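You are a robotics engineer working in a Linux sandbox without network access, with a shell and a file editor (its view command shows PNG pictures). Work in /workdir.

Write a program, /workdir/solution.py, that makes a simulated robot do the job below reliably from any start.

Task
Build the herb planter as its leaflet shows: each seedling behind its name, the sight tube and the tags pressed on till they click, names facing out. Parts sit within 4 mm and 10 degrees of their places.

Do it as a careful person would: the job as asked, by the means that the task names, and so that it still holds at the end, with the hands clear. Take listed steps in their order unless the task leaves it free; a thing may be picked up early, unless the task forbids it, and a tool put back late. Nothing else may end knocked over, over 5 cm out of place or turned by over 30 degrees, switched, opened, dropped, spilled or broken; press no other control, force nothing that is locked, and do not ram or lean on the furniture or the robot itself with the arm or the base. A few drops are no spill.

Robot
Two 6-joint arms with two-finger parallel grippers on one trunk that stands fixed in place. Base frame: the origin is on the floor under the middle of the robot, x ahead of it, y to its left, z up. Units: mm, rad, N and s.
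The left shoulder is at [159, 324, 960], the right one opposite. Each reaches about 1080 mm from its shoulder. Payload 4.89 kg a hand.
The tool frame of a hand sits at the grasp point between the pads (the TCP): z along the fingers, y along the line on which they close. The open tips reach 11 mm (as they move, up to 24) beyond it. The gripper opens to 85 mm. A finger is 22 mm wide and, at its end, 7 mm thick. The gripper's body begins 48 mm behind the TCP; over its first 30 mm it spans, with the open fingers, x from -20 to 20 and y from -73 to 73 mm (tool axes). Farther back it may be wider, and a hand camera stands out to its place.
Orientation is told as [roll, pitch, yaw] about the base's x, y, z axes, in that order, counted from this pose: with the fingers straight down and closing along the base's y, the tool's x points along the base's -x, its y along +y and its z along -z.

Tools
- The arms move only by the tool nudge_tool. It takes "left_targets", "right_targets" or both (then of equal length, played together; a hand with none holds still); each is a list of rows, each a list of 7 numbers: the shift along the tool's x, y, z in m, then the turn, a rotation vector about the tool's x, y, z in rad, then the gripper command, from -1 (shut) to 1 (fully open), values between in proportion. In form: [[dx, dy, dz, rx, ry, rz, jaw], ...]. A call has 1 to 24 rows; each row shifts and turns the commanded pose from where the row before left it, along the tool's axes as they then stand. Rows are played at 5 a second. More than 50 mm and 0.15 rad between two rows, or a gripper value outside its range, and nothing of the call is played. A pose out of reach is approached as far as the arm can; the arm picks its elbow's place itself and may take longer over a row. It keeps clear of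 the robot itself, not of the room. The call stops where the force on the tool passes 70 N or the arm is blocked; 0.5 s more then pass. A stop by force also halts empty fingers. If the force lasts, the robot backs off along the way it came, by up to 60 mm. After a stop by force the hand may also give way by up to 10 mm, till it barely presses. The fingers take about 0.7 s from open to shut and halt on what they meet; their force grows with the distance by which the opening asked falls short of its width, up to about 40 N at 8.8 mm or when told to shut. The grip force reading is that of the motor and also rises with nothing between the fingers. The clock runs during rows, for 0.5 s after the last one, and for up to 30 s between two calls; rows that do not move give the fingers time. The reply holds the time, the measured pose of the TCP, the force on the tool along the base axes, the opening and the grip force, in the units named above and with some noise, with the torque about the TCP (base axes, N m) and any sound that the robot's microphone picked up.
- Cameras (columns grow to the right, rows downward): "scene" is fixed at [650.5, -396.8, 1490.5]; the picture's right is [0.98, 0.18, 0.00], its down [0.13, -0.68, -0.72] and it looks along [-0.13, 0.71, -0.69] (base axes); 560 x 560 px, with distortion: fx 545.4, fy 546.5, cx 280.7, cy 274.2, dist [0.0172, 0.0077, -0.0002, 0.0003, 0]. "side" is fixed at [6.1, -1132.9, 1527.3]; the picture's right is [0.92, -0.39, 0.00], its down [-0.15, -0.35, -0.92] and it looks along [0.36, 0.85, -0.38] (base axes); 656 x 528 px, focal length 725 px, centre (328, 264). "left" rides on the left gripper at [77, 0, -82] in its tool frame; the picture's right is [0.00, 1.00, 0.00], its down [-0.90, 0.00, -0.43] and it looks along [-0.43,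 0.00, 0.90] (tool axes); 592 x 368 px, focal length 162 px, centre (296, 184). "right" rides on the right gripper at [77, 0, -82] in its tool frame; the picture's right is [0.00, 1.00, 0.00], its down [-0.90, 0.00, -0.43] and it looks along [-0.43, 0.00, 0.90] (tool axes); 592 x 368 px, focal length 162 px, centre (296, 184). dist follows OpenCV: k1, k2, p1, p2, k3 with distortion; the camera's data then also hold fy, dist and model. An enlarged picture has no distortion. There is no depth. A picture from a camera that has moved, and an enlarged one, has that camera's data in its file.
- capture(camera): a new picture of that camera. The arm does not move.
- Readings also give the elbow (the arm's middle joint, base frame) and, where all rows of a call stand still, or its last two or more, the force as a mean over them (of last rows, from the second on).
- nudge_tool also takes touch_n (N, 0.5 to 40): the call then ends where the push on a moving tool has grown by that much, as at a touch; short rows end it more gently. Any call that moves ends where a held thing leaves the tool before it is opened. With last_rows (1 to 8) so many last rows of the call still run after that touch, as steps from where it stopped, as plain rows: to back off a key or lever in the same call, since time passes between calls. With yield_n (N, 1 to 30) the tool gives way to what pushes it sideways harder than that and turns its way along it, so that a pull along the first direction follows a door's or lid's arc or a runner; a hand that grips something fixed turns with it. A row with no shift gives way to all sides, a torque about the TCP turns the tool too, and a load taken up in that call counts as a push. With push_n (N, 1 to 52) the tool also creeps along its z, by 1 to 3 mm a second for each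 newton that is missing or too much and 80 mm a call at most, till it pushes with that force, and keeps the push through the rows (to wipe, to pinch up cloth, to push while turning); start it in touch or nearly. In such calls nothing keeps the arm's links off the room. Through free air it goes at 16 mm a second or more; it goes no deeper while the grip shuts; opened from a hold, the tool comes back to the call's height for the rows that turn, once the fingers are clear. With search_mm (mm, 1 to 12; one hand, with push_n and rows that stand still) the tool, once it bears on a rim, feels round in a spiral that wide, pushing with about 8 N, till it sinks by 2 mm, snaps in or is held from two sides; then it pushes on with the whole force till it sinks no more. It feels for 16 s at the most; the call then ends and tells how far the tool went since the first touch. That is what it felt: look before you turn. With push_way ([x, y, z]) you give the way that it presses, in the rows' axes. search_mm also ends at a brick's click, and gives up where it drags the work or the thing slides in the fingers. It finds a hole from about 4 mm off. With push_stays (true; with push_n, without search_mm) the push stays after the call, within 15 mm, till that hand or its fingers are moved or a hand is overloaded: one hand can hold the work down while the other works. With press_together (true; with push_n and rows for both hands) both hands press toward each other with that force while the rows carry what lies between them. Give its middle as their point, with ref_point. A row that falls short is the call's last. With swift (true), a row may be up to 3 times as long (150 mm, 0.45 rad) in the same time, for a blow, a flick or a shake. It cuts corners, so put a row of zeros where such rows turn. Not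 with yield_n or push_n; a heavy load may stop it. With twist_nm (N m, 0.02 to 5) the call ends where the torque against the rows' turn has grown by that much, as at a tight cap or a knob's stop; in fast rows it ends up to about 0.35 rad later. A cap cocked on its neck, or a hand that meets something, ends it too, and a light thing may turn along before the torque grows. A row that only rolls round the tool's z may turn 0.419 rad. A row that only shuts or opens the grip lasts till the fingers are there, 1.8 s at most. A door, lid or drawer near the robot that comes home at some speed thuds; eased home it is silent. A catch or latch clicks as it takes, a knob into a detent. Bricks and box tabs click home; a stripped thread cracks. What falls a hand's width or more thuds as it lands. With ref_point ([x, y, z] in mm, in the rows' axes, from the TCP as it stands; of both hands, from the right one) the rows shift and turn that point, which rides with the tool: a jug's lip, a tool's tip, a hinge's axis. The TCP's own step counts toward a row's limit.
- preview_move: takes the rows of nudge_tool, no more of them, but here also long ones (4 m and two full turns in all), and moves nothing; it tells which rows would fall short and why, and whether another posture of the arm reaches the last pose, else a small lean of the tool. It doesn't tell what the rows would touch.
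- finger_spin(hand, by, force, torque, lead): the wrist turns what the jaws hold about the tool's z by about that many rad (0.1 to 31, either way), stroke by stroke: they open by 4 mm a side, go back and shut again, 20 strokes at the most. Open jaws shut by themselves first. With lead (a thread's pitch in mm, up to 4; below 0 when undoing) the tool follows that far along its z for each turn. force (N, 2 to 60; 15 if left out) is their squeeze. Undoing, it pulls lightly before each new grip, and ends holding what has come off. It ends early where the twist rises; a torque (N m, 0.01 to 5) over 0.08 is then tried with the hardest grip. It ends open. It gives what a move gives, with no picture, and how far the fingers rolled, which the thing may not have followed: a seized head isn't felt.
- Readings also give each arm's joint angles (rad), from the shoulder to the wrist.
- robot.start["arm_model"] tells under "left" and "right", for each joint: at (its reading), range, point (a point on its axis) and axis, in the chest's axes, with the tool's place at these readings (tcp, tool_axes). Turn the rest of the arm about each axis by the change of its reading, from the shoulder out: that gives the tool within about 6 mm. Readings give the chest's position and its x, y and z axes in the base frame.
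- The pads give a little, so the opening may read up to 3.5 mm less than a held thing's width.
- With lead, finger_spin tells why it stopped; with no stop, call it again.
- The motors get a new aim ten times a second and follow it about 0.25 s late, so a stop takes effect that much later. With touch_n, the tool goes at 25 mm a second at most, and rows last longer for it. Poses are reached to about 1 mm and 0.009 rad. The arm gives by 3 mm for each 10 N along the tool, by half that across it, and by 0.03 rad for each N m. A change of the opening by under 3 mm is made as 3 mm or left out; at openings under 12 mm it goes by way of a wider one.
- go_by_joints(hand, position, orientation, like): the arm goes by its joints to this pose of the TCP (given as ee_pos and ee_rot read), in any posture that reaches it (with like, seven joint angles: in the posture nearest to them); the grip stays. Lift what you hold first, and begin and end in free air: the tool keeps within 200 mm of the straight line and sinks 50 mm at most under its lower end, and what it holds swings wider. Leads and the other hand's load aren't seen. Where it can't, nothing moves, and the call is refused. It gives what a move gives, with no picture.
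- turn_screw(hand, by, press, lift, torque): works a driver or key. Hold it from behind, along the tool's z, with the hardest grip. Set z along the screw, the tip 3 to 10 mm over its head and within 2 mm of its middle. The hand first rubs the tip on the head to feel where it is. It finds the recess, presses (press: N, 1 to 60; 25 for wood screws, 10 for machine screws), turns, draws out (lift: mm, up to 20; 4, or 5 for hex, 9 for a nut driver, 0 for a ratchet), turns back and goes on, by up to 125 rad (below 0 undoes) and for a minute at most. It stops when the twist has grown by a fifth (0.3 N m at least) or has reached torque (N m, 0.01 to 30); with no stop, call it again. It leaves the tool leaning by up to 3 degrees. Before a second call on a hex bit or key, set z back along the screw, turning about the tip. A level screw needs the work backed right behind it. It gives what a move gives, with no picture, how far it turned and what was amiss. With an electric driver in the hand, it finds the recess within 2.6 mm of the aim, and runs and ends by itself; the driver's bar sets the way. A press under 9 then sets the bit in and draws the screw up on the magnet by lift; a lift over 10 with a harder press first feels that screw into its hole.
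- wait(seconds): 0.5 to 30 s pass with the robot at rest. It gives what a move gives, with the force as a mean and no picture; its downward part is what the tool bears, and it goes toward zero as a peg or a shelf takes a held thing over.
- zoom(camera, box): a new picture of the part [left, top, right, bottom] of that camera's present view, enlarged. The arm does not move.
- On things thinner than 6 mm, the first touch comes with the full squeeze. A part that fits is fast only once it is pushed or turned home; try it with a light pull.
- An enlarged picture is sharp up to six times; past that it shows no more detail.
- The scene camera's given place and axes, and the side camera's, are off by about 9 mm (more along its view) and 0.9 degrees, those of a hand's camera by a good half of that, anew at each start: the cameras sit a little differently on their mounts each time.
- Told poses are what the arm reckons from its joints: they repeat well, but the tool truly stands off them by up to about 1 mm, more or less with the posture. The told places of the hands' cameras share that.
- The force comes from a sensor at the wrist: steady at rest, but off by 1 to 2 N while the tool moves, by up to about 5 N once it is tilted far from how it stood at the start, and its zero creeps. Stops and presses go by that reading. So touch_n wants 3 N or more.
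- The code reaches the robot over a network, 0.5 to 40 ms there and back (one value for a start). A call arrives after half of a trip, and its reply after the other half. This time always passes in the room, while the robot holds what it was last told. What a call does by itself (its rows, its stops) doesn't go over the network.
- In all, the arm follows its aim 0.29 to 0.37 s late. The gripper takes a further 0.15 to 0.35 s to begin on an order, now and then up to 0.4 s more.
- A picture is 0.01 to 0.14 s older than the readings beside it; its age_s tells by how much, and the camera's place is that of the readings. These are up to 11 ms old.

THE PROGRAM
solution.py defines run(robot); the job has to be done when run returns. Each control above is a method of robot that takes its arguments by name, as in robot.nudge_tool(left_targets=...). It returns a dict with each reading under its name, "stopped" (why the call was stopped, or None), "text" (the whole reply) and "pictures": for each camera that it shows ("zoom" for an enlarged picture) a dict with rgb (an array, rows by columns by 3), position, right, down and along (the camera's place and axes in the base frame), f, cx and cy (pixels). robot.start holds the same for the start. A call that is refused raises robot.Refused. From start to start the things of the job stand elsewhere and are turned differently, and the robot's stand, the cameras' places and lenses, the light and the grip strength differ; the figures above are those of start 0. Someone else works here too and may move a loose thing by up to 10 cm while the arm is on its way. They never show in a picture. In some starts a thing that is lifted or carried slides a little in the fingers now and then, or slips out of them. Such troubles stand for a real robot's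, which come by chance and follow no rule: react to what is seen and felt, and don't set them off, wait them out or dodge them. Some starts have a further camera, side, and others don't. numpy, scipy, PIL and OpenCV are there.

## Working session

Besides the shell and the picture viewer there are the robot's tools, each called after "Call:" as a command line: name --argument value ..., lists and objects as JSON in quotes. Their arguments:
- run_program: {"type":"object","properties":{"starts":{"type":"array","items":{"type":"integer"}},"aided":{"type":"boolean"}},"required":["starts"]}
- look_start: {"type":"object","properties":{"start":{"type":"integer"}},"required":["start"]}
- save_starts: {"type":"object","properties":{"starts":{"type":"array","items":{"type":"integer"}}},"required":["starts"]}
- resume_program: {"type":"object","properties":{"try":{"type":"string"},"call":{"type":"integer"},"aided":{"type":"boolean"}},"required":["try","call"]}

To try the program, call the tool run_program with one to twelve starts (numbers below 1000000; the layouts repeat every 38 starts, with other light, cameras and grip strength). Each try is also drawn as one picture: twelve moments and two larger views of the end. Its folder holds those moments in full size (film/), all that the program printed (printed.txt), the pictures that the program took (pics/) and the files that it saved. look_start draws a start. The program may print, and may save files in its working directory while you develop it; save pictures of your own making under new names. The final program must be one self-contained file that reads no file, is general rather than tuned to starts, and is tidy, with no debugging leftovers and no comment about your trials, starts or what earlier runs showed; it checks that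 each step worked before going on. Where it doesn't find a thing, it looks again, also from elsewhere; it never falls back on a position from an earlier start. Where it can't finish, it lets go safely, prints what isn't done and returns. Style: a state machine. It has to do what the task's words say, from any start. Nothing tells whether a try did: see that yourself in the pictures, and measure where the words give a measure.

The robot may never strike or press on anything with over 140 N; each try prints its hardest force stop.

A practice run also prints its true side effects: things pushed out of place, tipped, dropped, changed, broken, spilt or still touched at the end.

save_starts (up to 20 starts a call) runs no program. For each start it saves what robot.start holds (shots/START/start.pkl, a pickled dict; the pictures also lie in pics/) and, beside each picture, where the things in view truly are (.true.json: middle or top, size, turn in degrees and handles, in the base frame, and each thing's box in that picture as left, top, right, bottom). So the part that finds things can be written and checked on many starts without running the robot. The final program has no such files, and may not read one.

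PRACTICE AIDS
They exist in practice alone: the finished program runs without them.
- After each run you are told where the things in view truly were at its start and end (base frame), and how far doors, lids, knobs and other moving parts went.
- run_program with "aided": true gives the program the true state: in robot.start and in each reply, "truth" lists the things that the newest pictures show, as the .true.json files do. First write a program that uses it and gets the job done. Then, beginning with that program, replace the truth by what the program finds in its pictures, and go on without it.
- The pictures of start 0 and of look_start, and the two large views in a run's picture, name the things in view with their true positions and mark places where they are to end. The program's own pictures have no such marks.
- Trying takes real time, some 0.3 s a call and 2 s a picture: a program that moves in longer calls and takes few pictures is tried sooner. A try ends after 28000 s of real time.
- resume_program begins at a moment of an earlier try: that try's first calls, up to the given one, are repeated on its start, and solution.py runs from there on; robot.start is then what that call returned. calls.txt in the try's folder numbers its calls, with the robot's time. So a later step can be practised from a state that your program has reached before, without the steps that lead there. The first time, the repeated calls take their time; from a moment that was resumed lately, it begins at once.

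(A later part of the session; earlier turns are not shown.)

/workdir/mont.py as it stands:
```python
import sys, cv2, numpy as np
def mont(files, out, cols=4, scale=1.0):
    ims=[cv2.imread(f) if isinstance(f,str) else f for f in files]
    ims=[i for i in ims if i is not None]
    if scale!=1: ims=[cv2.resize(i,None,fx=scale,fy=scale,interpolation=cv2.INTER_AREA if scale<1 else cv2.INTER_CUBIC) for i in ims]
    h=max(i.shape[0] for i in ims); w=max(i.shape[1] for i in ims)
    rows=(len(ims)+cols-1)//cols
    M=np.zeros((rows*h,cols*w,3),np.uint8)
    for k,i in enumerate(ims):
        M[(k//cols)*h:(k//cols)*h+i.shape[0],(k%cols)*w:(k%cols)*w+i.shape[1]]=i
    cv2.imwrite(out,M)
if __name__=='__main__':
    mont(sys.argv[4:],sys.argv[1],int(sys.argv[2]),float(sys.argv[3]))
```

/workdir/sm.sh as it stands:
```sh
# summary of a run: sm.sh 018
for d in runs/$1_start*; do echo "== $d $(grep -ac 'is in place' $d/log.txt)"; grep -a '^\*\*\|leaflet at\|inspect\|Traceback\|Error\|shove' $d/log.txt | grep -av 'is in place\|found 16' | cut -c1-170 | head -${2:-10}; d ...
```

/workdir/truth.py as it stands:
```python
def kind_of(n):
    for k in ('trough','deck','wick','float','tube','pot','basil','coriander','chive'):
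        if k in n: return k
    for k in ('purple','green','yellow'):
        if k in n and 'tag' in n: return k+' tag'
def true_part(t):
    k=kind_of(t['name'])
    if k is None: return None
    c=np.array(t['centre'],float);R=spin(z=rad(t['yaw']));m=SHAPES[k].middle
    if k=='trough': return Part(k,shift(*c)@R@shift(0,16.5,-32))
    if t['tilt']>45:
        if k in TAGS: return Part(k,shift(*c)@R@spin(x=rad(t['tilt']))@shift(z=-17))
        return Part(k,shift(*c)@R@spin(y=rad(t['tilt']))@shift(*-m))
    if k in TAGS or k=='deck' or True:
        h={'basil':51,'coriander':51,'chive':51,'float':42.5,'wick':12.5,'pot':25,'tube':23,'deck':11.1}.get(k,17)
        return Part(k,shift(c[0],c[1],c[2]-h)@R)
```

Call:
run_program --starts '[6,7,32,33,34,2,30,36,8,14,0,3]' --aided true

```text
start 6: the program ran to its end; ended at 1009 s after 734 calls; force stops 0; side effects: none; picture: runs/020_start6/film.png
truly, at the start (base frame, mm): planter trough middle [757.0, 317.0, 772.0], turned -89.0 degrees; planter deck middle [598.0, 301.0, 751.0], turned -85.0 degrees; felt wick middle [578.0, 624.0, 753.0], turned -25.0 degrees; herb pot middle [745.0, 653.0, 765.0], turned 21.0 degrees; basil seedling middle [565.0, 45.0, 791.0], turned 37.0 degrees; felt wick middle [519.0, 523.0, 753.0], turned -46.0 degrees; herb pot middle [784.0, 558.0, 765.0], turned -110.0 degrees; coriander seedling middle [750.0, 134.0, 791.0], turned -76.0 degrees; felt wick middle [519.0, 631.0, 753.0], turned 16.0 degrees; herb pot middle [669.0, 506.0, 765.0], turned 39.0 degrees; chive seedling middle [822.0, 124.0, 791.0], turned 51.0 degrees; water float middle [573.0, 533.0, 783.0], turned 24.0 degrees; purple name tag middle [648.0, 118.0, 757.0], turned -83.0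 degrees; green name tag middle [705.0, 60.0, 757.0], turned -95.0 degrees; yellow name tag middle [521.0, 300.0, 757.0], turned -110.0 degrees; sight tube middle [503.0, 429.0, 753.0], turned 83.0 degrees
truly, at the end (base frame, mm): planter trough middle [757.0, 317.0, 772.0], turned -89.0 degrees; planter deck middle [774.0, 317.0, 809.0], turned -89.0 degrees; felt wick middle [775.0, 279.0, 760.0], turned -112.0 degrees; herb pot middle [774.0, 279.0, 798.0], turned -99.0 degrees; basil seedling middle [774.0, 412.0, 828.0], turned 133.0 degrees; felt wick middle [772.0, 411.0, 760.0], turned -37.0 degrees; herb pot middle [774.0, 345.0, 798.0], turned -155.0 degrees; coriander seedling middle [774.0, 346.0, 828.0], turned 22.0 degrees; felt wick middle [773.0, 345.0, 760.0], turned -67.0 degrees; herb pot middle [774.0, 412.0, 798.0], turned 11.0 degrees; chive seedling middle [775.0, 278.0, 828.0], turned -54.0 degrees; water float middle [774.0, 215.0, 790.0], turned -6.0 degrees; purple name tag middle [718.0, 410.0, 767.0], turned -89.0 degrees; green name tag middle [718.0, 344.0, 767.0], turned -89.0 degrees; yellow name tag middle [719.0, 278.0, 767.0], turned -89.0 degrees; sight tube middle [775.0, 215.0, 835.0], turned -11.0 degrees
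done 15 real 1512 cpu 112

start 7: the program ran to its end; ended at 1074 s after 757 calls; force stops 0; side effects: none; picture: runs/020_start7/film.png
truly, at the start (base frame, mm): planter trough middle [673.0, 305.0, 772.0], turned -88.0 degrees; planter deck middle [569.0, 295.0, 751.0], turned -90.0 degrees; felt wick middle [485.0, 356.0, 753.0], turned 10.0 degrees; herb pot middle [615.0, 516.0, 765.0], turned 107.0 degrees; basil seedling middle [644.0, 62.0, 791.0], turned 169.0 degrees; felt wick middle [763.0, 289.0, 753.0], turned 100.0 degrees; herb pot middle [459.0, 487.0, 765.0], turned 175.0 degrees; coriander seedling middle [708.0, 103.0, 791.0], turned -75.0 degrees; felt wick middle [467.0, 403.0, 753.0], turned -53.0 degrees; herb pot middle [451.0, 571.0, 765.0], turned 85.0 degrees; chive seedling middle [614.0, -23.0, 791.0], turned -81.0 degrees; water float middle [636.0, 585.0, 783.0], turned -22.0 degrees; purple name tag middle [489.0, 120.0, 748.0], turned 99.0 degrees; green name tag middle [549.0, 120.0, 757.0], turned -72.0 degrees; yellow name tag middle [472.0, 257.0, 748.0], turned -151.0 degrees; sight tube middle [526.0, 499.0, 763.0], turned -102.0 degrees
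truly, at the end (base frame, mm): planter trough middle [673.0, 305.0, 772.0], turned -88.0 degrees; planter deck middle [689.0, 306.0, 809.0], turned -88.0 degrees; felt wick middle [686.0, 400.0, 760.0], turned 53.0 degrees; herb pot middle [691.0, 268.0, 798.0], turned 34.0 degrees; basil seedling middle [686.0, 400.0, 828.0], turned 171.0 degrees; herb pot middle [686.0, 399.0, 798.0], turned 147.0 degrees; coriander seedling middle [688.0, 333.0, 828.0], turned 17.0 degrees; felt wick middle [688.0, 334.0, 760.0], turned -96.0 degrees; herb pot middle [688.0, 333.0, 798.0], turned 73.0 degrees; chive seedling middle [692.0, 267.0, 828.0], turned 146.0 degrees; water float middle [692.0, 204.0, 790.0], turned -141.0 degrees; purple name tag middle [631.0, 398.0, 767.0], turned -88.0 degrees; green name tag middle [633.0, 332.0, 767.0], turned -88.0 degrees; yellow name tag middle [635.0, 266.0, 767.0], turned -88.0 degrees; sight tube middle [692.0, 204.0, 835.0], turned -55.0 degrees; herb planter leaflet middle [891.0, 295.0, 873.0], turned -90.0 degrees
done 15 real 1523 cpu 123

start 32: the program ran to its end; ended at 1117 s after 781 calls; force stops 0; side effects: none; picture: runs/020_start32/film.png
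truly, at the start (base frame, mm): planter trough middle [742.0, 414.0, 772.0], turned -91.0 degrees; planter deck middle [620.0, 350.0, 751.0], turned -86.0 degrees; felt wick middle [882.0, 642.0, 753.0], turned -58.0 degrees; herb pot middle [758.0, 675.0, 765.0], turned 122.0 degrees; basil seedling middle [686.0, 99.0, 791.0], turned -112.0 degrees; felt wick middle [475.0, 411.0, 753.0], turned 25.0 degrees; herb pot middle [777.0, 595.0, 765.0], turned -90.0 degrees; coriander seedling middle [714.0, 176.0, 791.0], turned -132.0 degrees; felt wick middle [554.0, 135.0, 753.0], turned 88.0 degrees; herb pot middle [659.0, 613.0, 765.0], turned 32.0 degrees; chive seedling middle [780.0, 144.0, 791.0], turned -92.0 degrees; water float middle [512.0, 535.0, 783.0], turned 100.0 degrees; purple name tag middle [519.0, 235.0, 757.0], turned -110.0 degrees; green name tag middle [619.0, 133.0, 757.0], turned -70.0 degrees; yellow name tag middle [539.0, 325.0, 748.0], turned 118.0 degrees; sight tube middle [505.0, 482.0, 753.0], turned -175.0 degrees
truly, at the end (base frame, mm): planter trough middle [742.0, 415.0, 772.0], turned -91.0 degrees; planter deck middle [758.0, 415.0, 809.0], turned -91.0 degrees; herb pot middle [757.0, 378.0, 798.0], turned 17.0 degrees; basil seedling middle [759.0, 509.0, 828.0], turned -22.0 degrees; felt wick middle [760.0, 508.0, 760.0], turned 43.0 degrees; herb pot middle [758.0, 444.0, 798.0], turned -106.0 degrees; coriander seedling middle [757.0, 444.0, 828.0], turned -72.0 degrees; felt wick middle [759.0, 442.0, 760.0], turned 87.0 degrees; herb pot middle [758.0, 509.0, 798.0], turned 31.0 degrees; chive seedling middle [757.0, 379.0, 828.0], turned -63.0 degrees; water float middle [757.0, 313.0, 790.0], turned 82.0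 degrees; purple name tag middle [705.0, 509.0, 767.0], turned -91.0 degrees; green name tag middle [704.0, 443.0, 767.0], turned -91.0 degrees; yellow name tag middle [703.0, 377.0, 767.0], turned -91.0 degrees; sight tube middle [757.0, 313.0, 835.0], turned -14.0 degrees; herb planter leaflet middle [941.0, 389.0, 873.0], turned -91.0 degrees
done 15 real 1513 cpu 112

start 33: the program ran to its end; ended at 1070 s after 758 calls; force stops 0; side effects: none; picture: runs/020_start33/film.png
truly, at the start (base frame, mm): planter trough middle [687.0, 291.0, 772.0], turned -82.0 degrees; planter deck middle [569.0, 295.0, 751.0], turned -90.0 degrees; felt wick middle [499.0, 427.0, 753.0], turned -21.0 degrees; herb pot middle [702.0, 541.0, 765.0], turned 97.0 degrees; basil seedling middle [587.0, 107.0, 791.0], turned -112.0 degrees; felt wick middle [431.0, 152.0, 753.0], turned 113.0 degrees; herb pot middle [472.0, 576.0, 765.0], turned 63.0 degrees; coriander seedling middle [715.0, 91.0, 791.0], turned -98.0 degrees; felt wick middle [625.0, 473.0, 753.0], turned 26.0 degrees; herb pot middle [891.0, 561.0, 765.0], turned -171.0 degrees; chive seedling middle [734.0, 18.0, 791.0], turned -78.0 degrees; water float middle [564.0, 469.0, 783.0], turned -35.0 degrees; purple name tag middle [493.0, 171.0, 757.0], turned -123.0 degrees; green name tag middle [469.0, 87.0, 757.0], turned -93.0 degrees; yellow name tag middle [461.0, 272.0, 748.0], turned -173.0 degrees; sight tube middle [588.0, 565.0, 753.0], turned -94.0 degrees
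truly, at the end (base frame, mm): planter trough middle [687.0, 292.0, 772.0], turned -82.0 degrees; planter deck middle [703.0, 294.0, 809.0], turned -82.0 degrees; felt wick middle [690.0, 387.0, 760.0], turned -26.0 degrees; herb pot middle [699.0, 322.0, 798.0], turned 30.0 degrees; basil seedling middle [690.0, 387.0, 828.0], turned -60.0 degrees; felt wick middle [700.0, 321.0, 760.0], turned 132.0 degrees; herb pot middle [690.0, 388.0, 798.0], turned 41.0 degrees; coriander seedling middle [699.0, 322.0, 828.0], turned -120.0 degrees; felt wick middle [708.0, 256.0, 760.0], turned 30.0 degrees; herb pot middle [708.0, 256.0, 798.0], turned 103.0 degrees; chive seedling middle [709.0, 255.0, 828.0], turned -55.0 degrees; water float middle [716.0, 193.0, 790.0], turned -87.0 degrees; purple name tag middle [636.0, 380.0, 767.0], turned -83.0 degrees; green name tag middle [645.0, 314.0, 767.0], turned -82.0 degrees; yellow name tag middle [653.0, 249.0, 767.0], turned -82.0 degrees; sight tube middle [716.0, 193.0, 835.0], turned 171.0 degrees
done 15 real 1526 cpu 112

start 34: the program ran to its end; ended at 1117 s after 792 calls; force stops 0; side effects: none; picture: runs/020_start34/film.png
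truly, at the start (base frame, mm): planter trough middle [684.0, 225.0, 772.0], turned -93.0 degrees; planter deck middle [570.0, 220.0, 751.0], turned -91.0 degrees; felt wick middle [493.0, 433.0, 753.0], turned 63.0 degrees; herb pot middle [617.0, 413.0, 765.0], turned 15.0 degrees; basil seedling middle [591.0, -58.0, 791.0], turned -106.0 degrees; felt wick middle [501.0, 290.0, 753.0], turned -90.0 degrees; herb pot middle [892.0, 512.0, 765.0], turned 77.0 degrees; coriander seedling middle [686.0, 34.0, 791.0], turned -114.0 degrees; felt wick middle [505.0, 536.0, 753.0], turned -65.0 degrees; herb pot middle [672.0, 530.0, 765.0], turned -41.0 degrees; chive seedling middle [676.0, -69.0, 791.0], turned 66.0 degrees; water float middle [551.0, 469.0, 783.0], turned 159.0 degrees; purple name tag middle [470.0, 117.0, 748.0], turned -102.0 degrees; green name tag middle [560.0, 26.0, 757.0], turned -88.0 degrees; yellow name tag middle [476.0, 219.0, 748.0], turned 59.0 degrees; sight tube middle [441.0, 413.0, 763.0], turned -79.0 degrees
truly, at the end (base frame, mm): planter trough middle [684.0, 225.0, 772.0], turned -93.0 degrees; planter deck middle [700.0, 224.0, 809.0], turned -93.0 degrees; felt wick middle [702.0, 252.0, 760.0], turned 46.0 degrees; herb pot middle [704.0, 318.0, 798.0], turned -16.0 degrees; basil seedling middle [704.0, 317.0, 828.0], turned -78.0 degrees; felt wick middle [706.0, 319.0, 760.0], turned -115.0 degrees; herb pot middle [698.0, 185.0, 798.0], turned -136.0 degrees; coriander seedling middle [702.0, 252.0, 828.0], turned -147.0 degrees; felt wick middle [699.0, 187.0, 760.0], turned -123.0 degrees; herb pot middle [701.0, 251.0, 798.0], turned -149.0 degrees; chive seedling middle [698.0, 185.0, 828.0], turned 93.0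 degrees; water float middle [696.0, 123.0, 790.0], turned 111.0 degrees; purple name tag middle [650.0, 321.0, 767.0], turned -93.0 degrees; green name tag middle [647.0, 255.0, 767.0], turned -93.0 degrees; yellow name tag middle [644.0, 189.0, 767.0], turned -93.0 degrees; sight tube middle [695.0, 122.0, 835.0], turned 166.0 degrees
done 15 real 1569 cpu 99

start 2: the program ran to its end; ended at 1148 s after 810 calls; force stops 0; side effects: none; picture: runs/020_start2/film.png
truly, at the start (base frame, mm): planter trough middle [665.0, 374.0, 772.0], turned -88.0 degrees; planter deck middle [517.0, 331.0, 751.0], turned -86.0 degrees; felt wick middle [412.0, 448.0, 753.0], turned -104.0 degrees; herb pot middle [572.0, 623.0, 765.0], turned -179.0 degrees; basil seedling middle [616.0, 151.0, 791.0], turned -103.0 degrees; felt wick middle [598.0, 562.0, 753.0], turned -25.0 degrees; herb pot middle [876.0, 626.0, 765.0], turned 86.0 degrees; coriander seedling middle [698.0, 193.0, 791.0], turned -70.0 degrees; felt wick middle [352.0, 185.0, 753.0], turned 152.0 degrees; herb pot middle [499.0, 512.0, 765.0], turned 10.0 degrees; chive seedling middle [771.0, 90.0, 791.0], turned 93.0 degrees; water float middle [397.0, 601.0, 783.0], turned 106.0 degrees; purple name tag middle [426.0, 214.0, 757.0], turned -78.0 degrees; green name tag middle [477.0, 101.0, 757.0], turned -65.0 degrees; yellow name tag middle [432.0, 279.0, 748.0], turned 20.0 degrees; sight tube middle [422.0, 522.0, 763.0], turned -102.0 degrees
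truly, at the end (base frame, mm): planter trough middle [665.0, 374.0, 772.0], turned -88.0 degrees; planter deck middle [681.0, 375.0, 809.0], turned -88.0 degrees; felt wick middle [679.0, 468.0, 760.0], turned -82.0 degrees; herb pot middle [680.0, 403.0, 798.0], turned 174.0 degrees; basil seedling middle [678.0, 469.0, 828.0], turned -72.0 degrees; felt wick middle [683.0, 337.0, 760.0], turned -80.0 degrees; herb pot middle [683.0, 336.0, 798.0], turned -117.0 degrees; coriander seedling middle [681.0, 403.0, 828.0], turned -38.0 degrees; felt wick middle [681.0, 402.0, 760.0], turned 159.0 degrees; herb pot middle [679.0, 469.0, 798.0], turned 11.0 degrees; chive seedling middle [682.0, 337.0, 828.0], turned 49.0 degrees; water float middle [684.0, 273.0, 790.0], turned 33.0 degrees; purple name tag middle [624.0, 467.0, 767.0], turned -88.0 degrees; green name tag middle [626.0, 401.0, 767.0], turned -88.0 degrees; yellow name tag middle [628.0, 335.0, 767.0], turned -89.0 degrees; sight tube middle [685.0, 273.0, 835.0], turned 142.0 degrees
done 15 real 1582 cpu 118

start 30: the program ran to its end; ended at 1105 s after 785 calls; force stops 0; side effects: none; picture: runs/020_start30/film.png
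truly, at the start (base frame, mm): planter trough middle [628.0, 407.0, 772.0], turned -91.0 degrees; planter deck middle [503.0, 394.0, 751.0], turned -83.0 degrees; felt wick middle [412.0, 438.0, 753.0], turned -6.0 degrees; herb pot middle [683.0, 722.0, 765.0], turned -136.0 degrees; basil seedling middle [572.0, 170.0, 791.0], turned -83.0 degrees; felt wick middle [599.0, 576.0, 753.0], turned -100.0 degrees; herb pot middle [688.0, 622.0, 765.0], turned 43.0 degrees; coriander seedling middle [696.0, 206.0, 791.0], turned 62.0 degrees; felt wick middle [486.0, 620.0, 753.0], turned 117.0 degrees; herb pot middle [396.0, 630.0, 765.0], turned -120.0 degrees; chive seedling middle [690.0, 84.0, 791.0], turned -116.0 degrees; water float middle [713.0, 439.0, 783.0], turned 162.0 degrees; purple name tag middle [408.0, 258.0, 757.0], turned -91.0 degrees; green name tag middle [617.0, 95.0, 757.0], turned -66.0 degrees; yellow name tag middle [396.0, 353.0, 748.0], turned 95.0 degrees; sight tube middle [546.0, 650.0, 753.0], turned -29.0 degrees
truly, at the end (base frame, mm): planter trough middle [628.0, 407.0, 772.0], turned -91.0 degrees; planter deck middle [645.0, 407.0, 809.0], turned -91.0 degrees; felt wick middle [645.0, 435.0, 760.0], turned -32.0 degrees; herb pot middle [645.0, 368.0, 798.0], turned 100.0 degrees; basil seedling middle [646.0, 501.0, 828.0], turned 6.0 degrees; felt wick middle [644.0, 368.0, 760.0], turned -68.0 degrees; herb pot middle [646.0, 435.0, 798.0], turned 27.0 degrees; coriander seedling middle [646.0, 434.0, 828.0], turned 125.0 degrees; felt wick middle [646.0, 501.0, 760.0], turned 115.0 degrees; herb pot middle [646.0, 501.0, 798.0], turned -136.0 degrees; chive seedling middle [644.0, 368.0, 828.0], turned -104.0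 degrees; water float middle [643.0, 304.0, 790.0], turned 161.0 degrees; purple name tag middle [591.0, 501.0, 767.0], turned -91.0 degrees; green name tag middle [590.0, 435.0, 767.0], turned -91.0 degrees; yellow name tag middle [589.0, 369.0, 767.0], turned -91.0 degrees; sight tube middle [644.0, 305.0, 835.0], turned -45.0 degrees
done 15 real 1515 cpu 100

start 36: the program ran to its end; ended at 1194 s after 881 calls; force stops 0; side effects: none; picture: runs/020_start36/film.png
truly, at the start (base frame, mm): planter trough middle [655.0, 383.0, 772.0], turned -95.0 degrees; planter deck middle [504.0, 356.0, 751.0], turned -91.0 degrees; felt wick middle [484.0, 695.0, 753.0], turned 136.0 degrees; herb pot middle [726.0, 674.0, 765.0], turned -13.0 degrees; basil seedling middle [561.0, 91.0, 791.0], turned -68.0 degrees; felt wick middle [642.0, 682.0, 753.0], turned 4.0 degrees; herb pot middle [616.0, 568.0, 765.0], turned -102.0 degrees; coriander seedling middle [624.0, 171.0, 791.0], turned -110.0 degrees; felt wick middle [531.0, 151.0, 753.0], turned -175.0 degrees; herb pot middle [410.0, 501.0, 765.0], turned 1.0 degrees; chive seedling middle [693.0, 96.0, 791.0], turned 43.0 degrees; water float middle [418.0, 623.0, 783.0], turned -38.0 degrees; purple name tag middle [438.0, 240.0, 757.0], turned -88.0 degrees; green name tag middle [442.0, 136.0, 748.0], turned -168.0 degrees; yellow name tag middle [424.0, 306.0, 748.0], turned -180.0 degrees; sight tube middle [476.0, 562.0, 753.0], turned 117.0 degrees
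truly, at the end (base frame, mm): planter trough middle [655.0, 383.0, 772.0], turned -95.0 degrees; planter deck middle [671.0, 381.0, 809.0], turned -95.0 degrees; felt wick middle [674.0, 409.0, 760.0], turned 68.0 degrees; herb pot middle [667.0, 342.0, 798.0], turned -108.0 degrees; basil seedling middle [680.0, 475.0, 828.0], turned 17.0 degrees; felt wick middle [668.0, 343.0, 760.0], turned -73.0 degrees; herb pot middle [674.0, 408.0, 798.0], turned -107.0 degrees; coriander seedling middle [674.0, 409.0, 828.0], turned -50.0 degrees; felt wick middle [681.0, 475.0, 760.0], turned -123.0 degrees; herb pot middle [680.0, 474.0, 798.0], turned -7.0 degrees; chive seedling middle [666.0, 342.0, 828.0], turned 68.0 degrees; water float middle [662.0, 279.0, 790.0], turned -86.0 degrees; purple name tag middle [626.0, 480.0, 767.0], turned -95.0 degrees; green name tag middle [620.0, 414.0, 767.0], turned -95.0 degrees; yellow name tag middle [613.0, 348.0, 767.0], turned -95.0 degrees; sight tube middle [662.0, 279.0, 835.0], turned -155.0 degrees
done 15 real 1697 cpu 112

start 8: the program ran to its end; ended at 1303 s after 910 calls; force stops 0; side effects: none; picture: runs/020_start8/film.png
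truly, at the start (base frame, mm): planter trough middle [681.0, 295.0, 772.0], turned -90.0 degrees; planter deck middle [569.0, 306.0, 751.0], turned -89.0 degrees; felt wick middle [463.0, 515.0, 753.0], turned -75.0 degrees; herb pot middle [829.0, 574.0, 765.0], turned 73.0 degrees; basil seedling middle [595.0, 40.0, 791.0], turned -108.0 degrees; felt wick middle [765.0, 349.0, 753.0], turned 144.0 degrees; herb pot middle [741.0, 476.0, 765.0], turned 179.0 degrees; coriander seedling middle [686.0, 93.0, 791.0], turned -99.0 degrees; felt wick middle [502.0, 183.0, 753.0], turned -59.0 degrees; herb pot middle [615.0, 549.0, 765.0], turned -85.0 degrees; chive seedling middle [757.0, -10.0, 791.0], turned -90.0 degrees; water float middle [485.0, 456.0, 783.0], turned 159.0 degrees; purple name tag middle [458.0, 111.0, 748.0], turned 169.0 degrees; green name tag middle [504.0, 40.0, 757.0], turned -68.0 degrees; yellow name tag middle [497.0, 272.0, 748.0], turned -92.0 degrees; sight tube middle [526.0, 541.0, 763.0], turned -121.0 degrees
truly, at the end (base frame, mm): planter trough middle [680.0, 295.0, 772.0], turned -90.0 degrees; planter deck middle [697.0, 294.0, 809.0], turned -90.0 degrees; felt wick middle [697.0, 257.0, 760.0], turned -77.0 degrees; herb pot middle [698.0, 255.0, 798.0], turned -32.0 degrees; basil seedling middle [698.0, 387.0, 828.0], turned -48.0 degrees; herb pot middle [698.0, 388.0, 798.0], turned 148.0 degrees; coriander seedling middle [697.0, 322.0, 828.0], turned -9.0 degrees; felt wick middle [697.0, 389.0, 760.0], turned -12.0 degrees; herb pot middle [697.0, 322.0, 798.0], turned -99.0 degrees; chive seedling middle [697.0, 255.0, 828.0], turned -179.0 degrees; water float middle [696.0, 193.0, 790.0], turned 129.0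 degrees; purple name tag middle [642.0, 389.0, 767.0], turned -90.0 degrees; green name tag middle [642.0, 323.0, 767.0], turned -90.0 degrees; yellow name tag middle [642.0, 257.0, 767.0], turned -90.0 degrees; sight tube middle [698.0, 192.0, 835.0], turned 133.0 degrees; herb planter leaflet middle [890.0, 293.0, 873.0], turned -90.0 degrees
done 15 real 1757 cpu 125

start 14: the program ran to its end; ended at 1234 s after 859 calls; force stops 0; side effects: none; picture: runs/020_start14/film.png
truly, at the start (base frame, mm): planter trough middle [670.0, 250.0, 772.0], turned -90.0 degrees; planter deck middle [569.0, 245.0, 751.0], turned -90.0 degrees; felt wick middle [494.0, 420.0, 753.0], turned 114.0 degrees; herb pot middle [864.0, 515.0, 765.0], turned -61.0 degrees; basil seedling middle [582.0, -49.0, 791.0], turned 47.0 degrees; felt wick middle [644.0, 533.0, 753.0], turned 156.0 degrees; herb pot middle [638.0, 467.0, 765.0], turned 64.0 degrees; coriander seedling middle [620.0, 43.0, 791.0], turned -58.0 degrees; felt wick middle [505.0, 285.0, 753.0], turned 104.0 degrees; herb pot middle [723.0, 520.0, 765.0], turned -85.0 degrees; chive seedling middle [718.0, 74.0, 791.0], turned -93.0 degrees; water float middle [440.0, 410.0, 783.0], turned -113.0 degrees; purple name tag middle [475.0, 159.0, 757.0], turned -58.0 degrees; green name tag middle [509.0, 51.0, 757.0], turned -88.0 degrees; yellow name tag middle [447.0, 318.0, 748.0], turned 137.0 degrees; sight tube middle [537.0, 495.0, 753.0], turned -44.0 degrees
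truly, at the end (base frame, mm): planter trough middle [668.0, 249.0, 772.0], turned -91.0 degrees; planter deck middle [684.0, 248.0, 809.0], turned -90.0 degrees; felt wick middle [685.0, 343.0, 760.0], turned 83.0 degrees; herb pot middle [683.0, 211.0, 798.0], turned 75.0 degrees; basil seedling middle [684.0, 342.0, 828.0], turned 47.0 degrees; felt wick middle [684.0, 211.0, 760.0], turned -113.0 degrees; herb pot middle [684.0, 342.0, 798.0], turned 4.0 degrees; coriander seedling middle [685.0, 275.0, 828.0], turned -88.0 degrees; felt wick middle [684.0, 277.0, 760.0], turned 121.0 degrees; herb pot middle [685.0, 276.0, 798.0], turned -40.0 degrees; chive seedling middle [682.0, 210.0, 828.0], turned -78.0 degrees; water float middle [683.0, 147.0, 790.0], turned -143.0 degrees; purple name tag middle [630.0, 343.0, 767.0], turned -90.0 degrees; green name tag middle [629.0, 277.0, 767.0], turned -91.0 degrees; yellow name tag middle [629.0, 211.0, 767.0], turned -91.0 degrees; sight tube middle [683.0, 146.0, 835.0], turned -46.0 degrees
done 15 real 1674 cpu 120

start 0: the program ran to its end; ended at 1226 s after 835 calls; force stops 0; side effects: none; picture: runs/020_start0/film.png
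truly, at the start (base frame, mm): planter trough middle [756.0, 346.0, 772.0], turned 93.0 degrees; planter deck middle [627.0, 276.0, 751.0], turned -98.0 degrees; felt wick middle [521.0, 595.0, 753.0], turned -142.0 degrees; herb pot middle [835.0, 606.0, 765.0], turned 171.0 degrees; basil seedling middle [646.0, 74.0, 791.0], turned -60.0 degrees; felt wick middle [461.0, 223.0, 753.0], turned 7.0 degrees; herb pot middle [590.0, 589.0, 765.0], turned 0.0 degrees; coriander seedling middle [786.0, 147.0, 791.0], turned -67.0 degrees; felt wick middle [622.0, 514.0, 753.0], turned 158.0 degrees; herb pot middle [519.0, 443.0, 765.0], turned 56.0 degrees; chive seedling middle [853.0, 2.0, 791.0], turned -90.0 degrees; water float middle [759.0, 558.0, 783.0], turned 3.0 degrees; purple name tag middle [498.0, 99.0, 748.0], turned 96.0 degrees; green name tag middle [558.0, 69.0, 748.0], turned 73.0 degrees; yellow name tag middle [500.0, 290.0, 757.0], turned -93.0 degrees; sight tube middle [610.0, 447.0, 763.0], turned -74.0 degrees
truly, at the end (base frame, mm): planter trough middle [755.0, 346.0, 772.0], turned 94.0 degrees; planter deck middle [738.0, 352.0, 813.0], turned 94.0 degrees; felt wick middle [736.0, 382.0, 760.0], turned 180.0 degrees; herb pot middle [736.0, 391.0, 802.0], turned -86.0 degrees; basil seedling middle [746.0, 258.0, 829.0], turned 168.0 degrees; felt wick middle [745.0, 251.0, 760.0], turned 26.0 degrees; herb pot middle [741.0, 324.0, 801.0], turned -84.0 degrees; coriander seedling middle [742.0, 322.0, 830.0], turned -127.0 degrees; felt wick middle [740.0, 317.0, 760.0], turned 72.0 degrees; herb pot middle [746.0, 259.0, 799.0], turned 44.0 degrees; chive seedling middle [736.0, 391.0, 832.0], turned 49.0 degrees; water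 float middle [731.0, 451.0, 791.0], turned -38.0 degrees; purple name tag middle [800.0, 255.0, 767.0], turned 94.0 degrees; green name tag middle [795.0, 321.0, 767.0], turned 94.0 degrees; yellow name tag middle [791.0, 386.0, 767.0], turned 94.0 degrees; sight tube middle [731.0, 453.0, 840.0], turned 5.0 degrees
done 15 real 1769 cpu 111

start 3: the program ran to its end; ended at 1169 s after 813 calls; force stops 0; side effects: none; picture: runs/020_start3/film.png
truly, at the start (base frame, mm): planter trough middle [655.0, 296.0, 772.0], turned -89.0 degrees; planter deck middle [546.0, 272.0, 751.0], turned -88.0 degrees; felt wick middle [435.0, 108.0, 753.0], turned -140.0 degrees; herb pot middle [661.0, 578.0, 765.0], turned -92.0 degrees; basil seedling middle [607.0, -17.0, 791.0], turned -101.0 degrees; felt wick middle [548.0, 500.0, 753.0], turned 136.0 degrees; herb pot middle [614.0, 502.0, 765.0], turned -111.0 degrees; coriander seedling middle [623.0, 64.0, 791.0], turned 97.0 degrees; felt wick middle [401.0, 349.0, 753.0], turned 58.0 degrees; herb pot middle [446.0, 411.0, 765.0], turned 83.0 degrees; chive seedling middle [696.0, 0.0, 791.0], turned 14.0 degrees; water float middle [365.0, 403.0, 783.0], turned 1.0 degrees; purple name tag middle [452.0, 166.0, 757.0], turned -61.0 degrees; green name tag middle [481.0, 46.0, 748.0], turned 25.0 degrees; yellow name tag middle [437.0, 282.0, 748.0], turned -16.0 degrees; sight tube middle [468.0, 502.0, 753.0], turned -117.0 degrees
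truly, at the end (base frame, mm): planter trough middle [654.0, 297.0, 772.0], turned -89.0 degrees; planter deck middle [671.0, 296.0, 809.0], turned -89.0 degrees; felt wick middle [670.0, 391.0, 760.0], turned -82.0 degrees; herb pot middle [672.0, 258.0, 798.0], turned 180.0 degrees; basil seedling middle [669.0, 391.0, 828.0], turned -40.0 degrees; felt wick middle [671.0, 259.0, 760.0], turned 117.0 degrees; herb pot middle [670.0, 324.0, 798.0], turned -132.0 degrees; coriander seedling middle [670.0, 324.0, 828.0], turned -171.0 degrees; felt wick middle [671.0, 325.0, 760.0], turned -2.0 degrees; herb pot middle [669.0, 391.0, 798.0], turned 55.0 degrees; chive seedling middle [672.0, 257.0, 828.0], turned -75.0 degrees; water float middle [673.0, 195.0, 790.0], turned -28.0 degrees; purple name tag middle [614.0, 390.0, 767.0], turned -89.0 degrees; green name tag middle [615.0, 324.0, 767.0], turned -89.0 degrees; yellow name tag middle [617.0, 258.0, 767.0], turned -89.0 degrees; sight tube middle [673.0, 194.0, 835.0], turned 179.0 degrees
done 15 real 1631 cpu 106
```

```bash
cd /workdir && bash sm.sh 020; grep -an 'deck' runs/020_start0/log.txt | head -30
```

```text
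== runs/020_start0 15
** 243 s setback in grasp: the wick isn't between the fingers
  inspect wick:hh wick:hh wick:hh floa:hh deck:hh tube:h- pot:h+ pot:++ pot:++ basi:-- cori:-- chiv:hh purp:hh gree:hh yell:hh
** 1212 s the planter is built
== runs/020_start14 15
** 142 s setback in grasp: the wick isn't between the fingers
  plan #480 shove -44 cpu 1.3
  leaflet at [  1.5 -42.2] 1.3 way -44
  leaflet at [ 0.7 -1.5] 1.4 way 42
  inspect wick:hh wick:hh wick:hh floa:hh deck:++ tube:h+ pot:++ pot:++ pot:++ basi:+h cori:+h chiv:-- purp:hh gree:hh yell:hh
** 1220 s the planter is built
== runs/020_start2 15
** 290 s setback in grasp: the float isn't seen in the fingers
  plan #462 shove -44 cpu 1.3
  leaflet at [ -0.7 -40.4] -0.6 way -44
  leaflet at [-1.3 -0.4] -0.9 way 40
  inspect wick:hh wick:hh wick:hh floa:hh deck:++ tube:h+ pot:+h pot:++ pot:++ basi:+h cori:+h chiv:hh purp:hh gree:hh yell:hh
** 1134 s the planter is built
== runs/020_start3 15
** 533 s setback in approach: the pot isn't where it was
  inspect wick:hh wick:hh wick:hh floa:hh deck:++ tube:h+ pot:++ pot:++ pot:++ basi:+h cori:+h chiv:h- purp:hh gree:hh yell:hh
** 1156 s the planter is built
== runs/020_start30 15
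  inspect wick:hh wick:hh wick:hh floa:hh deck:++ tube:h+ pot:++ pot:++ pot:++ basi:+h cori:+h chiv:hh purp:hh gree:hh yell:hh
** 1090 s the planter is built
== runs/020_start32 15
** 102 s found 15 parts
  plan #200 shove -44 cpu 0.9
  leaflet at [  1.7 -41.6] -0.2 way -44
  leaflet at [ 0.  -0.3] -0.3 way 42
  inspect wick:hh wick:hh wick:hh floa:hh deck:++ tube:h+ pot:++ pot:++ pot:++ basi:+h cori:+h chiv:hh purp:hh gree:hh yell:hh
** 1102 s the planter is built
== runs/020_start33 15
** miss wick
  plan #409 shove -44 cpu 1.2
  leaflet at [  1.6 -42. ] -0.5 way -44
  leaflet at [ 0.3 -0.3] -0.6 way 42
  inspect wick:hh wick:hh wick:hh floa:hh deck:++ tube:h+ pot:++ pot:++ pot:++ basi:+h cori:hh chiv:hh purp:-h gree:-- yell:--
** 1052 s the planter is built
== runs/020_start34 15
  plan #386 shove -44 cpu 1.3
  leaflet at [  2.5 -41.5] -3.4 way -44
  leaflet at [ 1.6 -1.9] -3.6 way 42
  inspect wick:hh wick:hh wick:hh floa:hh deck:++ tube:h+ pot:++ pot:++ pot:++ basi:+h cori:+h chiv:h- purp:hh gree:-h yell:--
** 1099 s the planter is built
== runs/020_start36 15
** 972 s setback in carry: the yellow tag slipped
  inspect wick:hh wick:hh wick:hh floa:hh deck:++ tube:h+ pot:++ pot:++ pot:++ basi:+h cori:hh chiv:hh purp:hh gree:hh yell:hh
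** 1182 s the planter is built
== runs/020_start6 15
** 616 s setback in grasp: the basil slipped
  inspect wick:hh wick:hh wick:hh floa:hh deck:++ tube:h+ pot:++ pot:++ pot:++ basi:+h cori:+h chiv:hh purp:hh gree:hh yell:hh
** 995 s the planter is built
== runs/020_start7 15
** 143 s setback in grasp: the wick isn't between the fingers
  inspect wick:hh wick:hh wick:hh floa:hh deck:++ tube:h+ pot:++ pot:++ pot:++ basi:+h cori:+h chiv:hh purp:hh gree:hh yell:hh
** 1060 s the planter is built
== runs/020_start8 15
** miss wick
** miss wick
** miss wick
** miss wick
** 287 s setback in insert: the wick doesn't go home
  plan #506 shove -44 cpu 1.4
  leaflet at [  2.3 -42.8] 0.3 way -44
  leaflet at [ 0.4 -1.6] 0.1 way 43
  inspect wick:hh wick:hh wick:hh floa:hh deck:hh tube:hh pot:hh pot:hh pot:hh basi:hh cori:hh chiv:hh purp:-- gree:-- yell:--
** 1286 s the planter is built
48:  plan #284 deck [627. 277.] final tilt 0>0 open 84 merit 6.6 cpu 0.0
49:     p49 track deck 0.74 moved [-0.   0.4  0. ] err [0.  1.3 0.2] a0.3
50:     p50 track deck 0.86 moved [-0.5 -0.1  0. ] err [-0.4  1.1  0.2] a0.4
57:     p54 track deck 0.80 moved [-0.   0.   1.6] err [-0.1 -0.5 -2.2] a0.6
58:** 475 s the deck is in place
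64:     p59 track deck 0.78 moved [ 2.2 -0.1  0. ] err [ 2.1 -0.6 -3.8] a0.0
75:     p65 track deck 0.91 moved [ 1.4  1.  -0. ] err [ 2.2  0.5 -2.8] a0.6
84:     p71 track deck 0.92 moved [ 1.7 -0.7  0. ] err [ 3.  -0.3 -2.8] a0.9
101:     p82 track deck 0.70 moved [-1.   1.1  0. ] err [ 1.2  0.9 -2.8] a1.4
106:     p83 track deck 0.59 moved [ 2.6  5.1 -0. ] err [ 2.6  5.4 -3.8] a0.0
197:  inspect wick:hh wick:hh wick:hh floa:hh deck:hh tube:h- pot:h+ pot:++ pot:++ basi:-- cori:-- chiv:hh purp:hh gree:hh yell:hh
```

```bash
cd /workdir && sed -n 40,85p runs/020_start0/log.txt | cut -c1-230; cat show.py
```

```text
     p43 track float 0.90 moved [-0.1  0.7  0. ] err [ 0.1  0.5 -0.4]
     p44 track float 0.92 moved [0.1 0.2 0. ] err [ 0.2  0.7 -0.4]
     p45 in_hand 1.00 d [-0.   0.1 -0.1] [ 0.  0. -0.] y0.1 w6.8 err [ 0.7  1.2 -1.3]
     p46 in_hand 0.98 d [-0.   0.  -0.1] [-0.   0.1  0. ] y0.1 w6.8 err [ 1.5  1.2 -0.7]
     p47 track trough 0.86 moved [0.1 0.3 0. ] err [0.6 0.9 0.1] a0.5
     #280 {'touch_n': 4} TOUCH [] off [-0.4  0.4 -0.6] F [-0.1, -0.2, -1.7] w 6.8
     p48 track float 0.90 moved [-1.  -0.3  0.1] err [-0.   0.6  0.5]
** 402 s the float is in place
  plan #284 deck [627. 277.] final tilt 0>0 open 84 merit 6.6 cpu 0.0
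     p49 track deck 0.74 moved [-0.   0.4  0. ] err [0.  1.3 0.2] a0.3
     p50 track deck 0.86 moved [-0.5 -0.1  0. ] err [-0.4  1.1  0.2] a0.4
     p51 in_hand 0.85 d [ 0.   0.1 -0.4] [-0.   0.1 -0. ] y0.1 w61.9 err [-0.2  1.7 -0.5] a0.3
     p52 in_hand 0.91 d [0.  0.1 0. ] [-0.  -0.1 -0. ] y0.2 w61.9 err [ 0.4 -0.3 -0.5] a0.4
     p53 track trough 0.85 moved [-0.5 -0.6 -0. ] err [0.2 0.3 0.1] a0.2
     #316 {'touch_n': 4} TOUCH [] off [0.2 0.2 6.4] F [0.6, 0.5, 0.3] w 61.9
     #317 {'push_n': 9}  [] off [0.3 0.2 6.4] F [-1.4, 0.5, 8.2] w 61.9
     #318 {'push_n': 10, 'search_mm': 3}  ['the left tool went since the first touch: [-1.8, 3.9, -6.5]'] off [-1.8  3.8 -0.3] F [-4.0, 5.0, 7.0] w 61.9
     p54 track deck 0.80 moved [-0.   0.   1.6] err [-0.1 -0.5 -2.2] a0.6
** 475 s the deck is in place
  plan #322 tube [610. 447.] final tilt 0>0 open 48 merit 8.0 cpu 0.8
     p55 track tube 0.79 moved [ 0.4 -0.2  0. ] err [0.2 0.2 0.1]
     p56 track tube 0.79 moved [ 0.1  0.1 -0. ] err [0.4 0.4 0.1]
     p57 in_hand 0.88 d [-0.   0.6 -0.8] [-0.  -0.6  0. ] y0.6 w24.5 err [0.6 0.3 0.2]
     p58 in_hand 0.83 d [-0.  -0.1  0. ] [-0.  -0.3  0. ] y0.5 w24.5 err [-0.3  0.7  0.5]
     p59 track deck 0.78 moved [ 2.2 -0.1  0. ] err [ 2.1 -0.6 -3.8] a0.0
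     #352 {'touch_n': 4} TOUCH [] off [-0.1  0.1 16. ] F [0.3, 0.5, 0.3] w 24.5
     #353 {'push_n': 12}  [] off [ 0.6  0.3 15.7] F [-1.5, 0.2, 12.2] w 24.5
     #354 {'push_n': 30, 'search_mm': 3} it sank and bears again, or is held from two sides ['the left tool went since the first touch: [-3.2, -2.2, -8.7]', 'heard: snap'] off [-1.1 -1.7  6.8] F [-2.3, -0.4, 3.5] w 24.5
     p60 track tube 0.75 moved [1.5 0.4 2. ] err [ 2.1  0.6 -3.6]
** 526 s the tube is in place
  plan #358 pot [519. 443.] final tilt 0>0 open 74 merit 7.9 cpu 1.6
     p61 track pot 0.98 moved [0.2 0.1 0. ] err [0.  0.5 0.1]
     p62 track pot 0.97 moved [0.4 0.3 0. ] err [0.4 0.8 0.1]
     p63 in_hand 0.96 d [-0.   0.2 -0.8] [-0. -0.  0.] y0.2 w51.3 err [0.1 0.3 0.2]
     p64 in_hand 0.94 d [ 0.1  0.  -0.1] [-0.   0.1 -0. ] y0.2 w51.3 err [ 0.   0.4 -0.6]
     p65 track deck 0.91 moved [ 1.4  1.  -0. ] err [ 2.2  0.5 -2.8] a0.6
     #388 {'touch_n': 4} TOUCH [] off [ 0.2 -0.1  2.6] F [-0.1, 0.7, 1.2] w 51.3
     p66 track pot 0.92 moved [0.4 0.2 0.6] err [ 0.7 -0.2 -0.4]
** 572 s the pot is in place
  plan #392 pot [590. 590.] final tilt 30>30 open 74 merit 3.1 cpu 0.9
     p67 track pot 0.94 moved [0.1 0.5 0. ] err [0.3 1.1 0.1]
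     p68 track pot 0.93 moved [0.2 0.3 0. ] err [0.5 1.4 0.1]
     p69 in_hand 0.94 d [-0.6  0.1 -0.6] [-0.  -0.4  0. ] y0.1 w51.3 err [ 1.   2.2 -0. ]
     p70 in_hand 0.94 d [ 0.5  0.1 -0.6] [-0.  -0.1  0. ] y0.2 w51.3 err [0.9 0.7 0. ]
     p71 track deck 0.92 moved [ 1.7 -0.7  0. ] err [ 3.  -0.3 -2.8] a0.9
     #423 {'touch_n': 4} TOUCH [] off [-0.7 -0.3 19.7] F [-0.7, -1.5, -2.7] w 50.7
# python3 show.py RUN i j k ... [cols=3] [scale=1] [raw]: pictures with the known parts drawn
import glob,pickle,sys
for f in sorted(glob.glob('src/[a-g]_*.py')): exec(open(f).read())
exec(open('truth.py').read())
from mont import mont
def load(d):
    return pickle.load(open(d+'/meta.pkl','rb'))
def view_of(d,M,i,cam=None):
    m=M[i]
    if cam is None: cam=Camera();cam.mount=m['mount'];cam.white=m['white']
    return View({**m['pic'],'rgb':cv2.imread(d+'/p%03d.png'%i)[...,::-1]},cam,m['width'])
def parts_of(m):
    ps=[Part(k,T) for k,T in m['parts']]
    if m['held'] is not None and m['part'] is not None: ps[m['part']].pose=m['tool']@m['held']
    return ps
def draw(view,parts,text='',sp=1.5):
    im=np.ascontiguousarray(view.rgb[...,::-1].astype(np.uint8))
    for p in parts:
        if apply(inverse(view.pose),p.middle)[2]<20: continue
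        for pts,n,c in outlines(view,p.shape,p.pose,sp,True,[q for q in parts if q is not p]):
            px=view.project(apply(p.pose,pts))[0]
            for u in px[view.shows(px)]: im[int(round(u[1])),int(round(u[0]))]=(255,0,255)
    cv2.putText(im,text,(4,16),0,.55,(255,255,0),1)
    return im
if __name__=='__main__':
    d=glob.glob('runs/'+sys.argv[1]+'*')[0] if not sys.argv[1].count('_') else 'runs/'+sys.argv[1].replace('_','_start');M=load(d);o=dict(a.split('=') for a in sys.argv[2:] if '=' in a)
    ims=[]
    for i in [int(a) for a in sys.argv[2:] if a.isdigit()]:
        ps=parts_of(M[i])
        if 'raw' in sys.argv: ps=[]
        ims.append(draw(view_of(d,M,i),ps,'%d %s'%(i,M[i]['state'])))
    mont(ims,'v/a.png',int(o.get('cols',3)),float(o.get('scale',1)))
```

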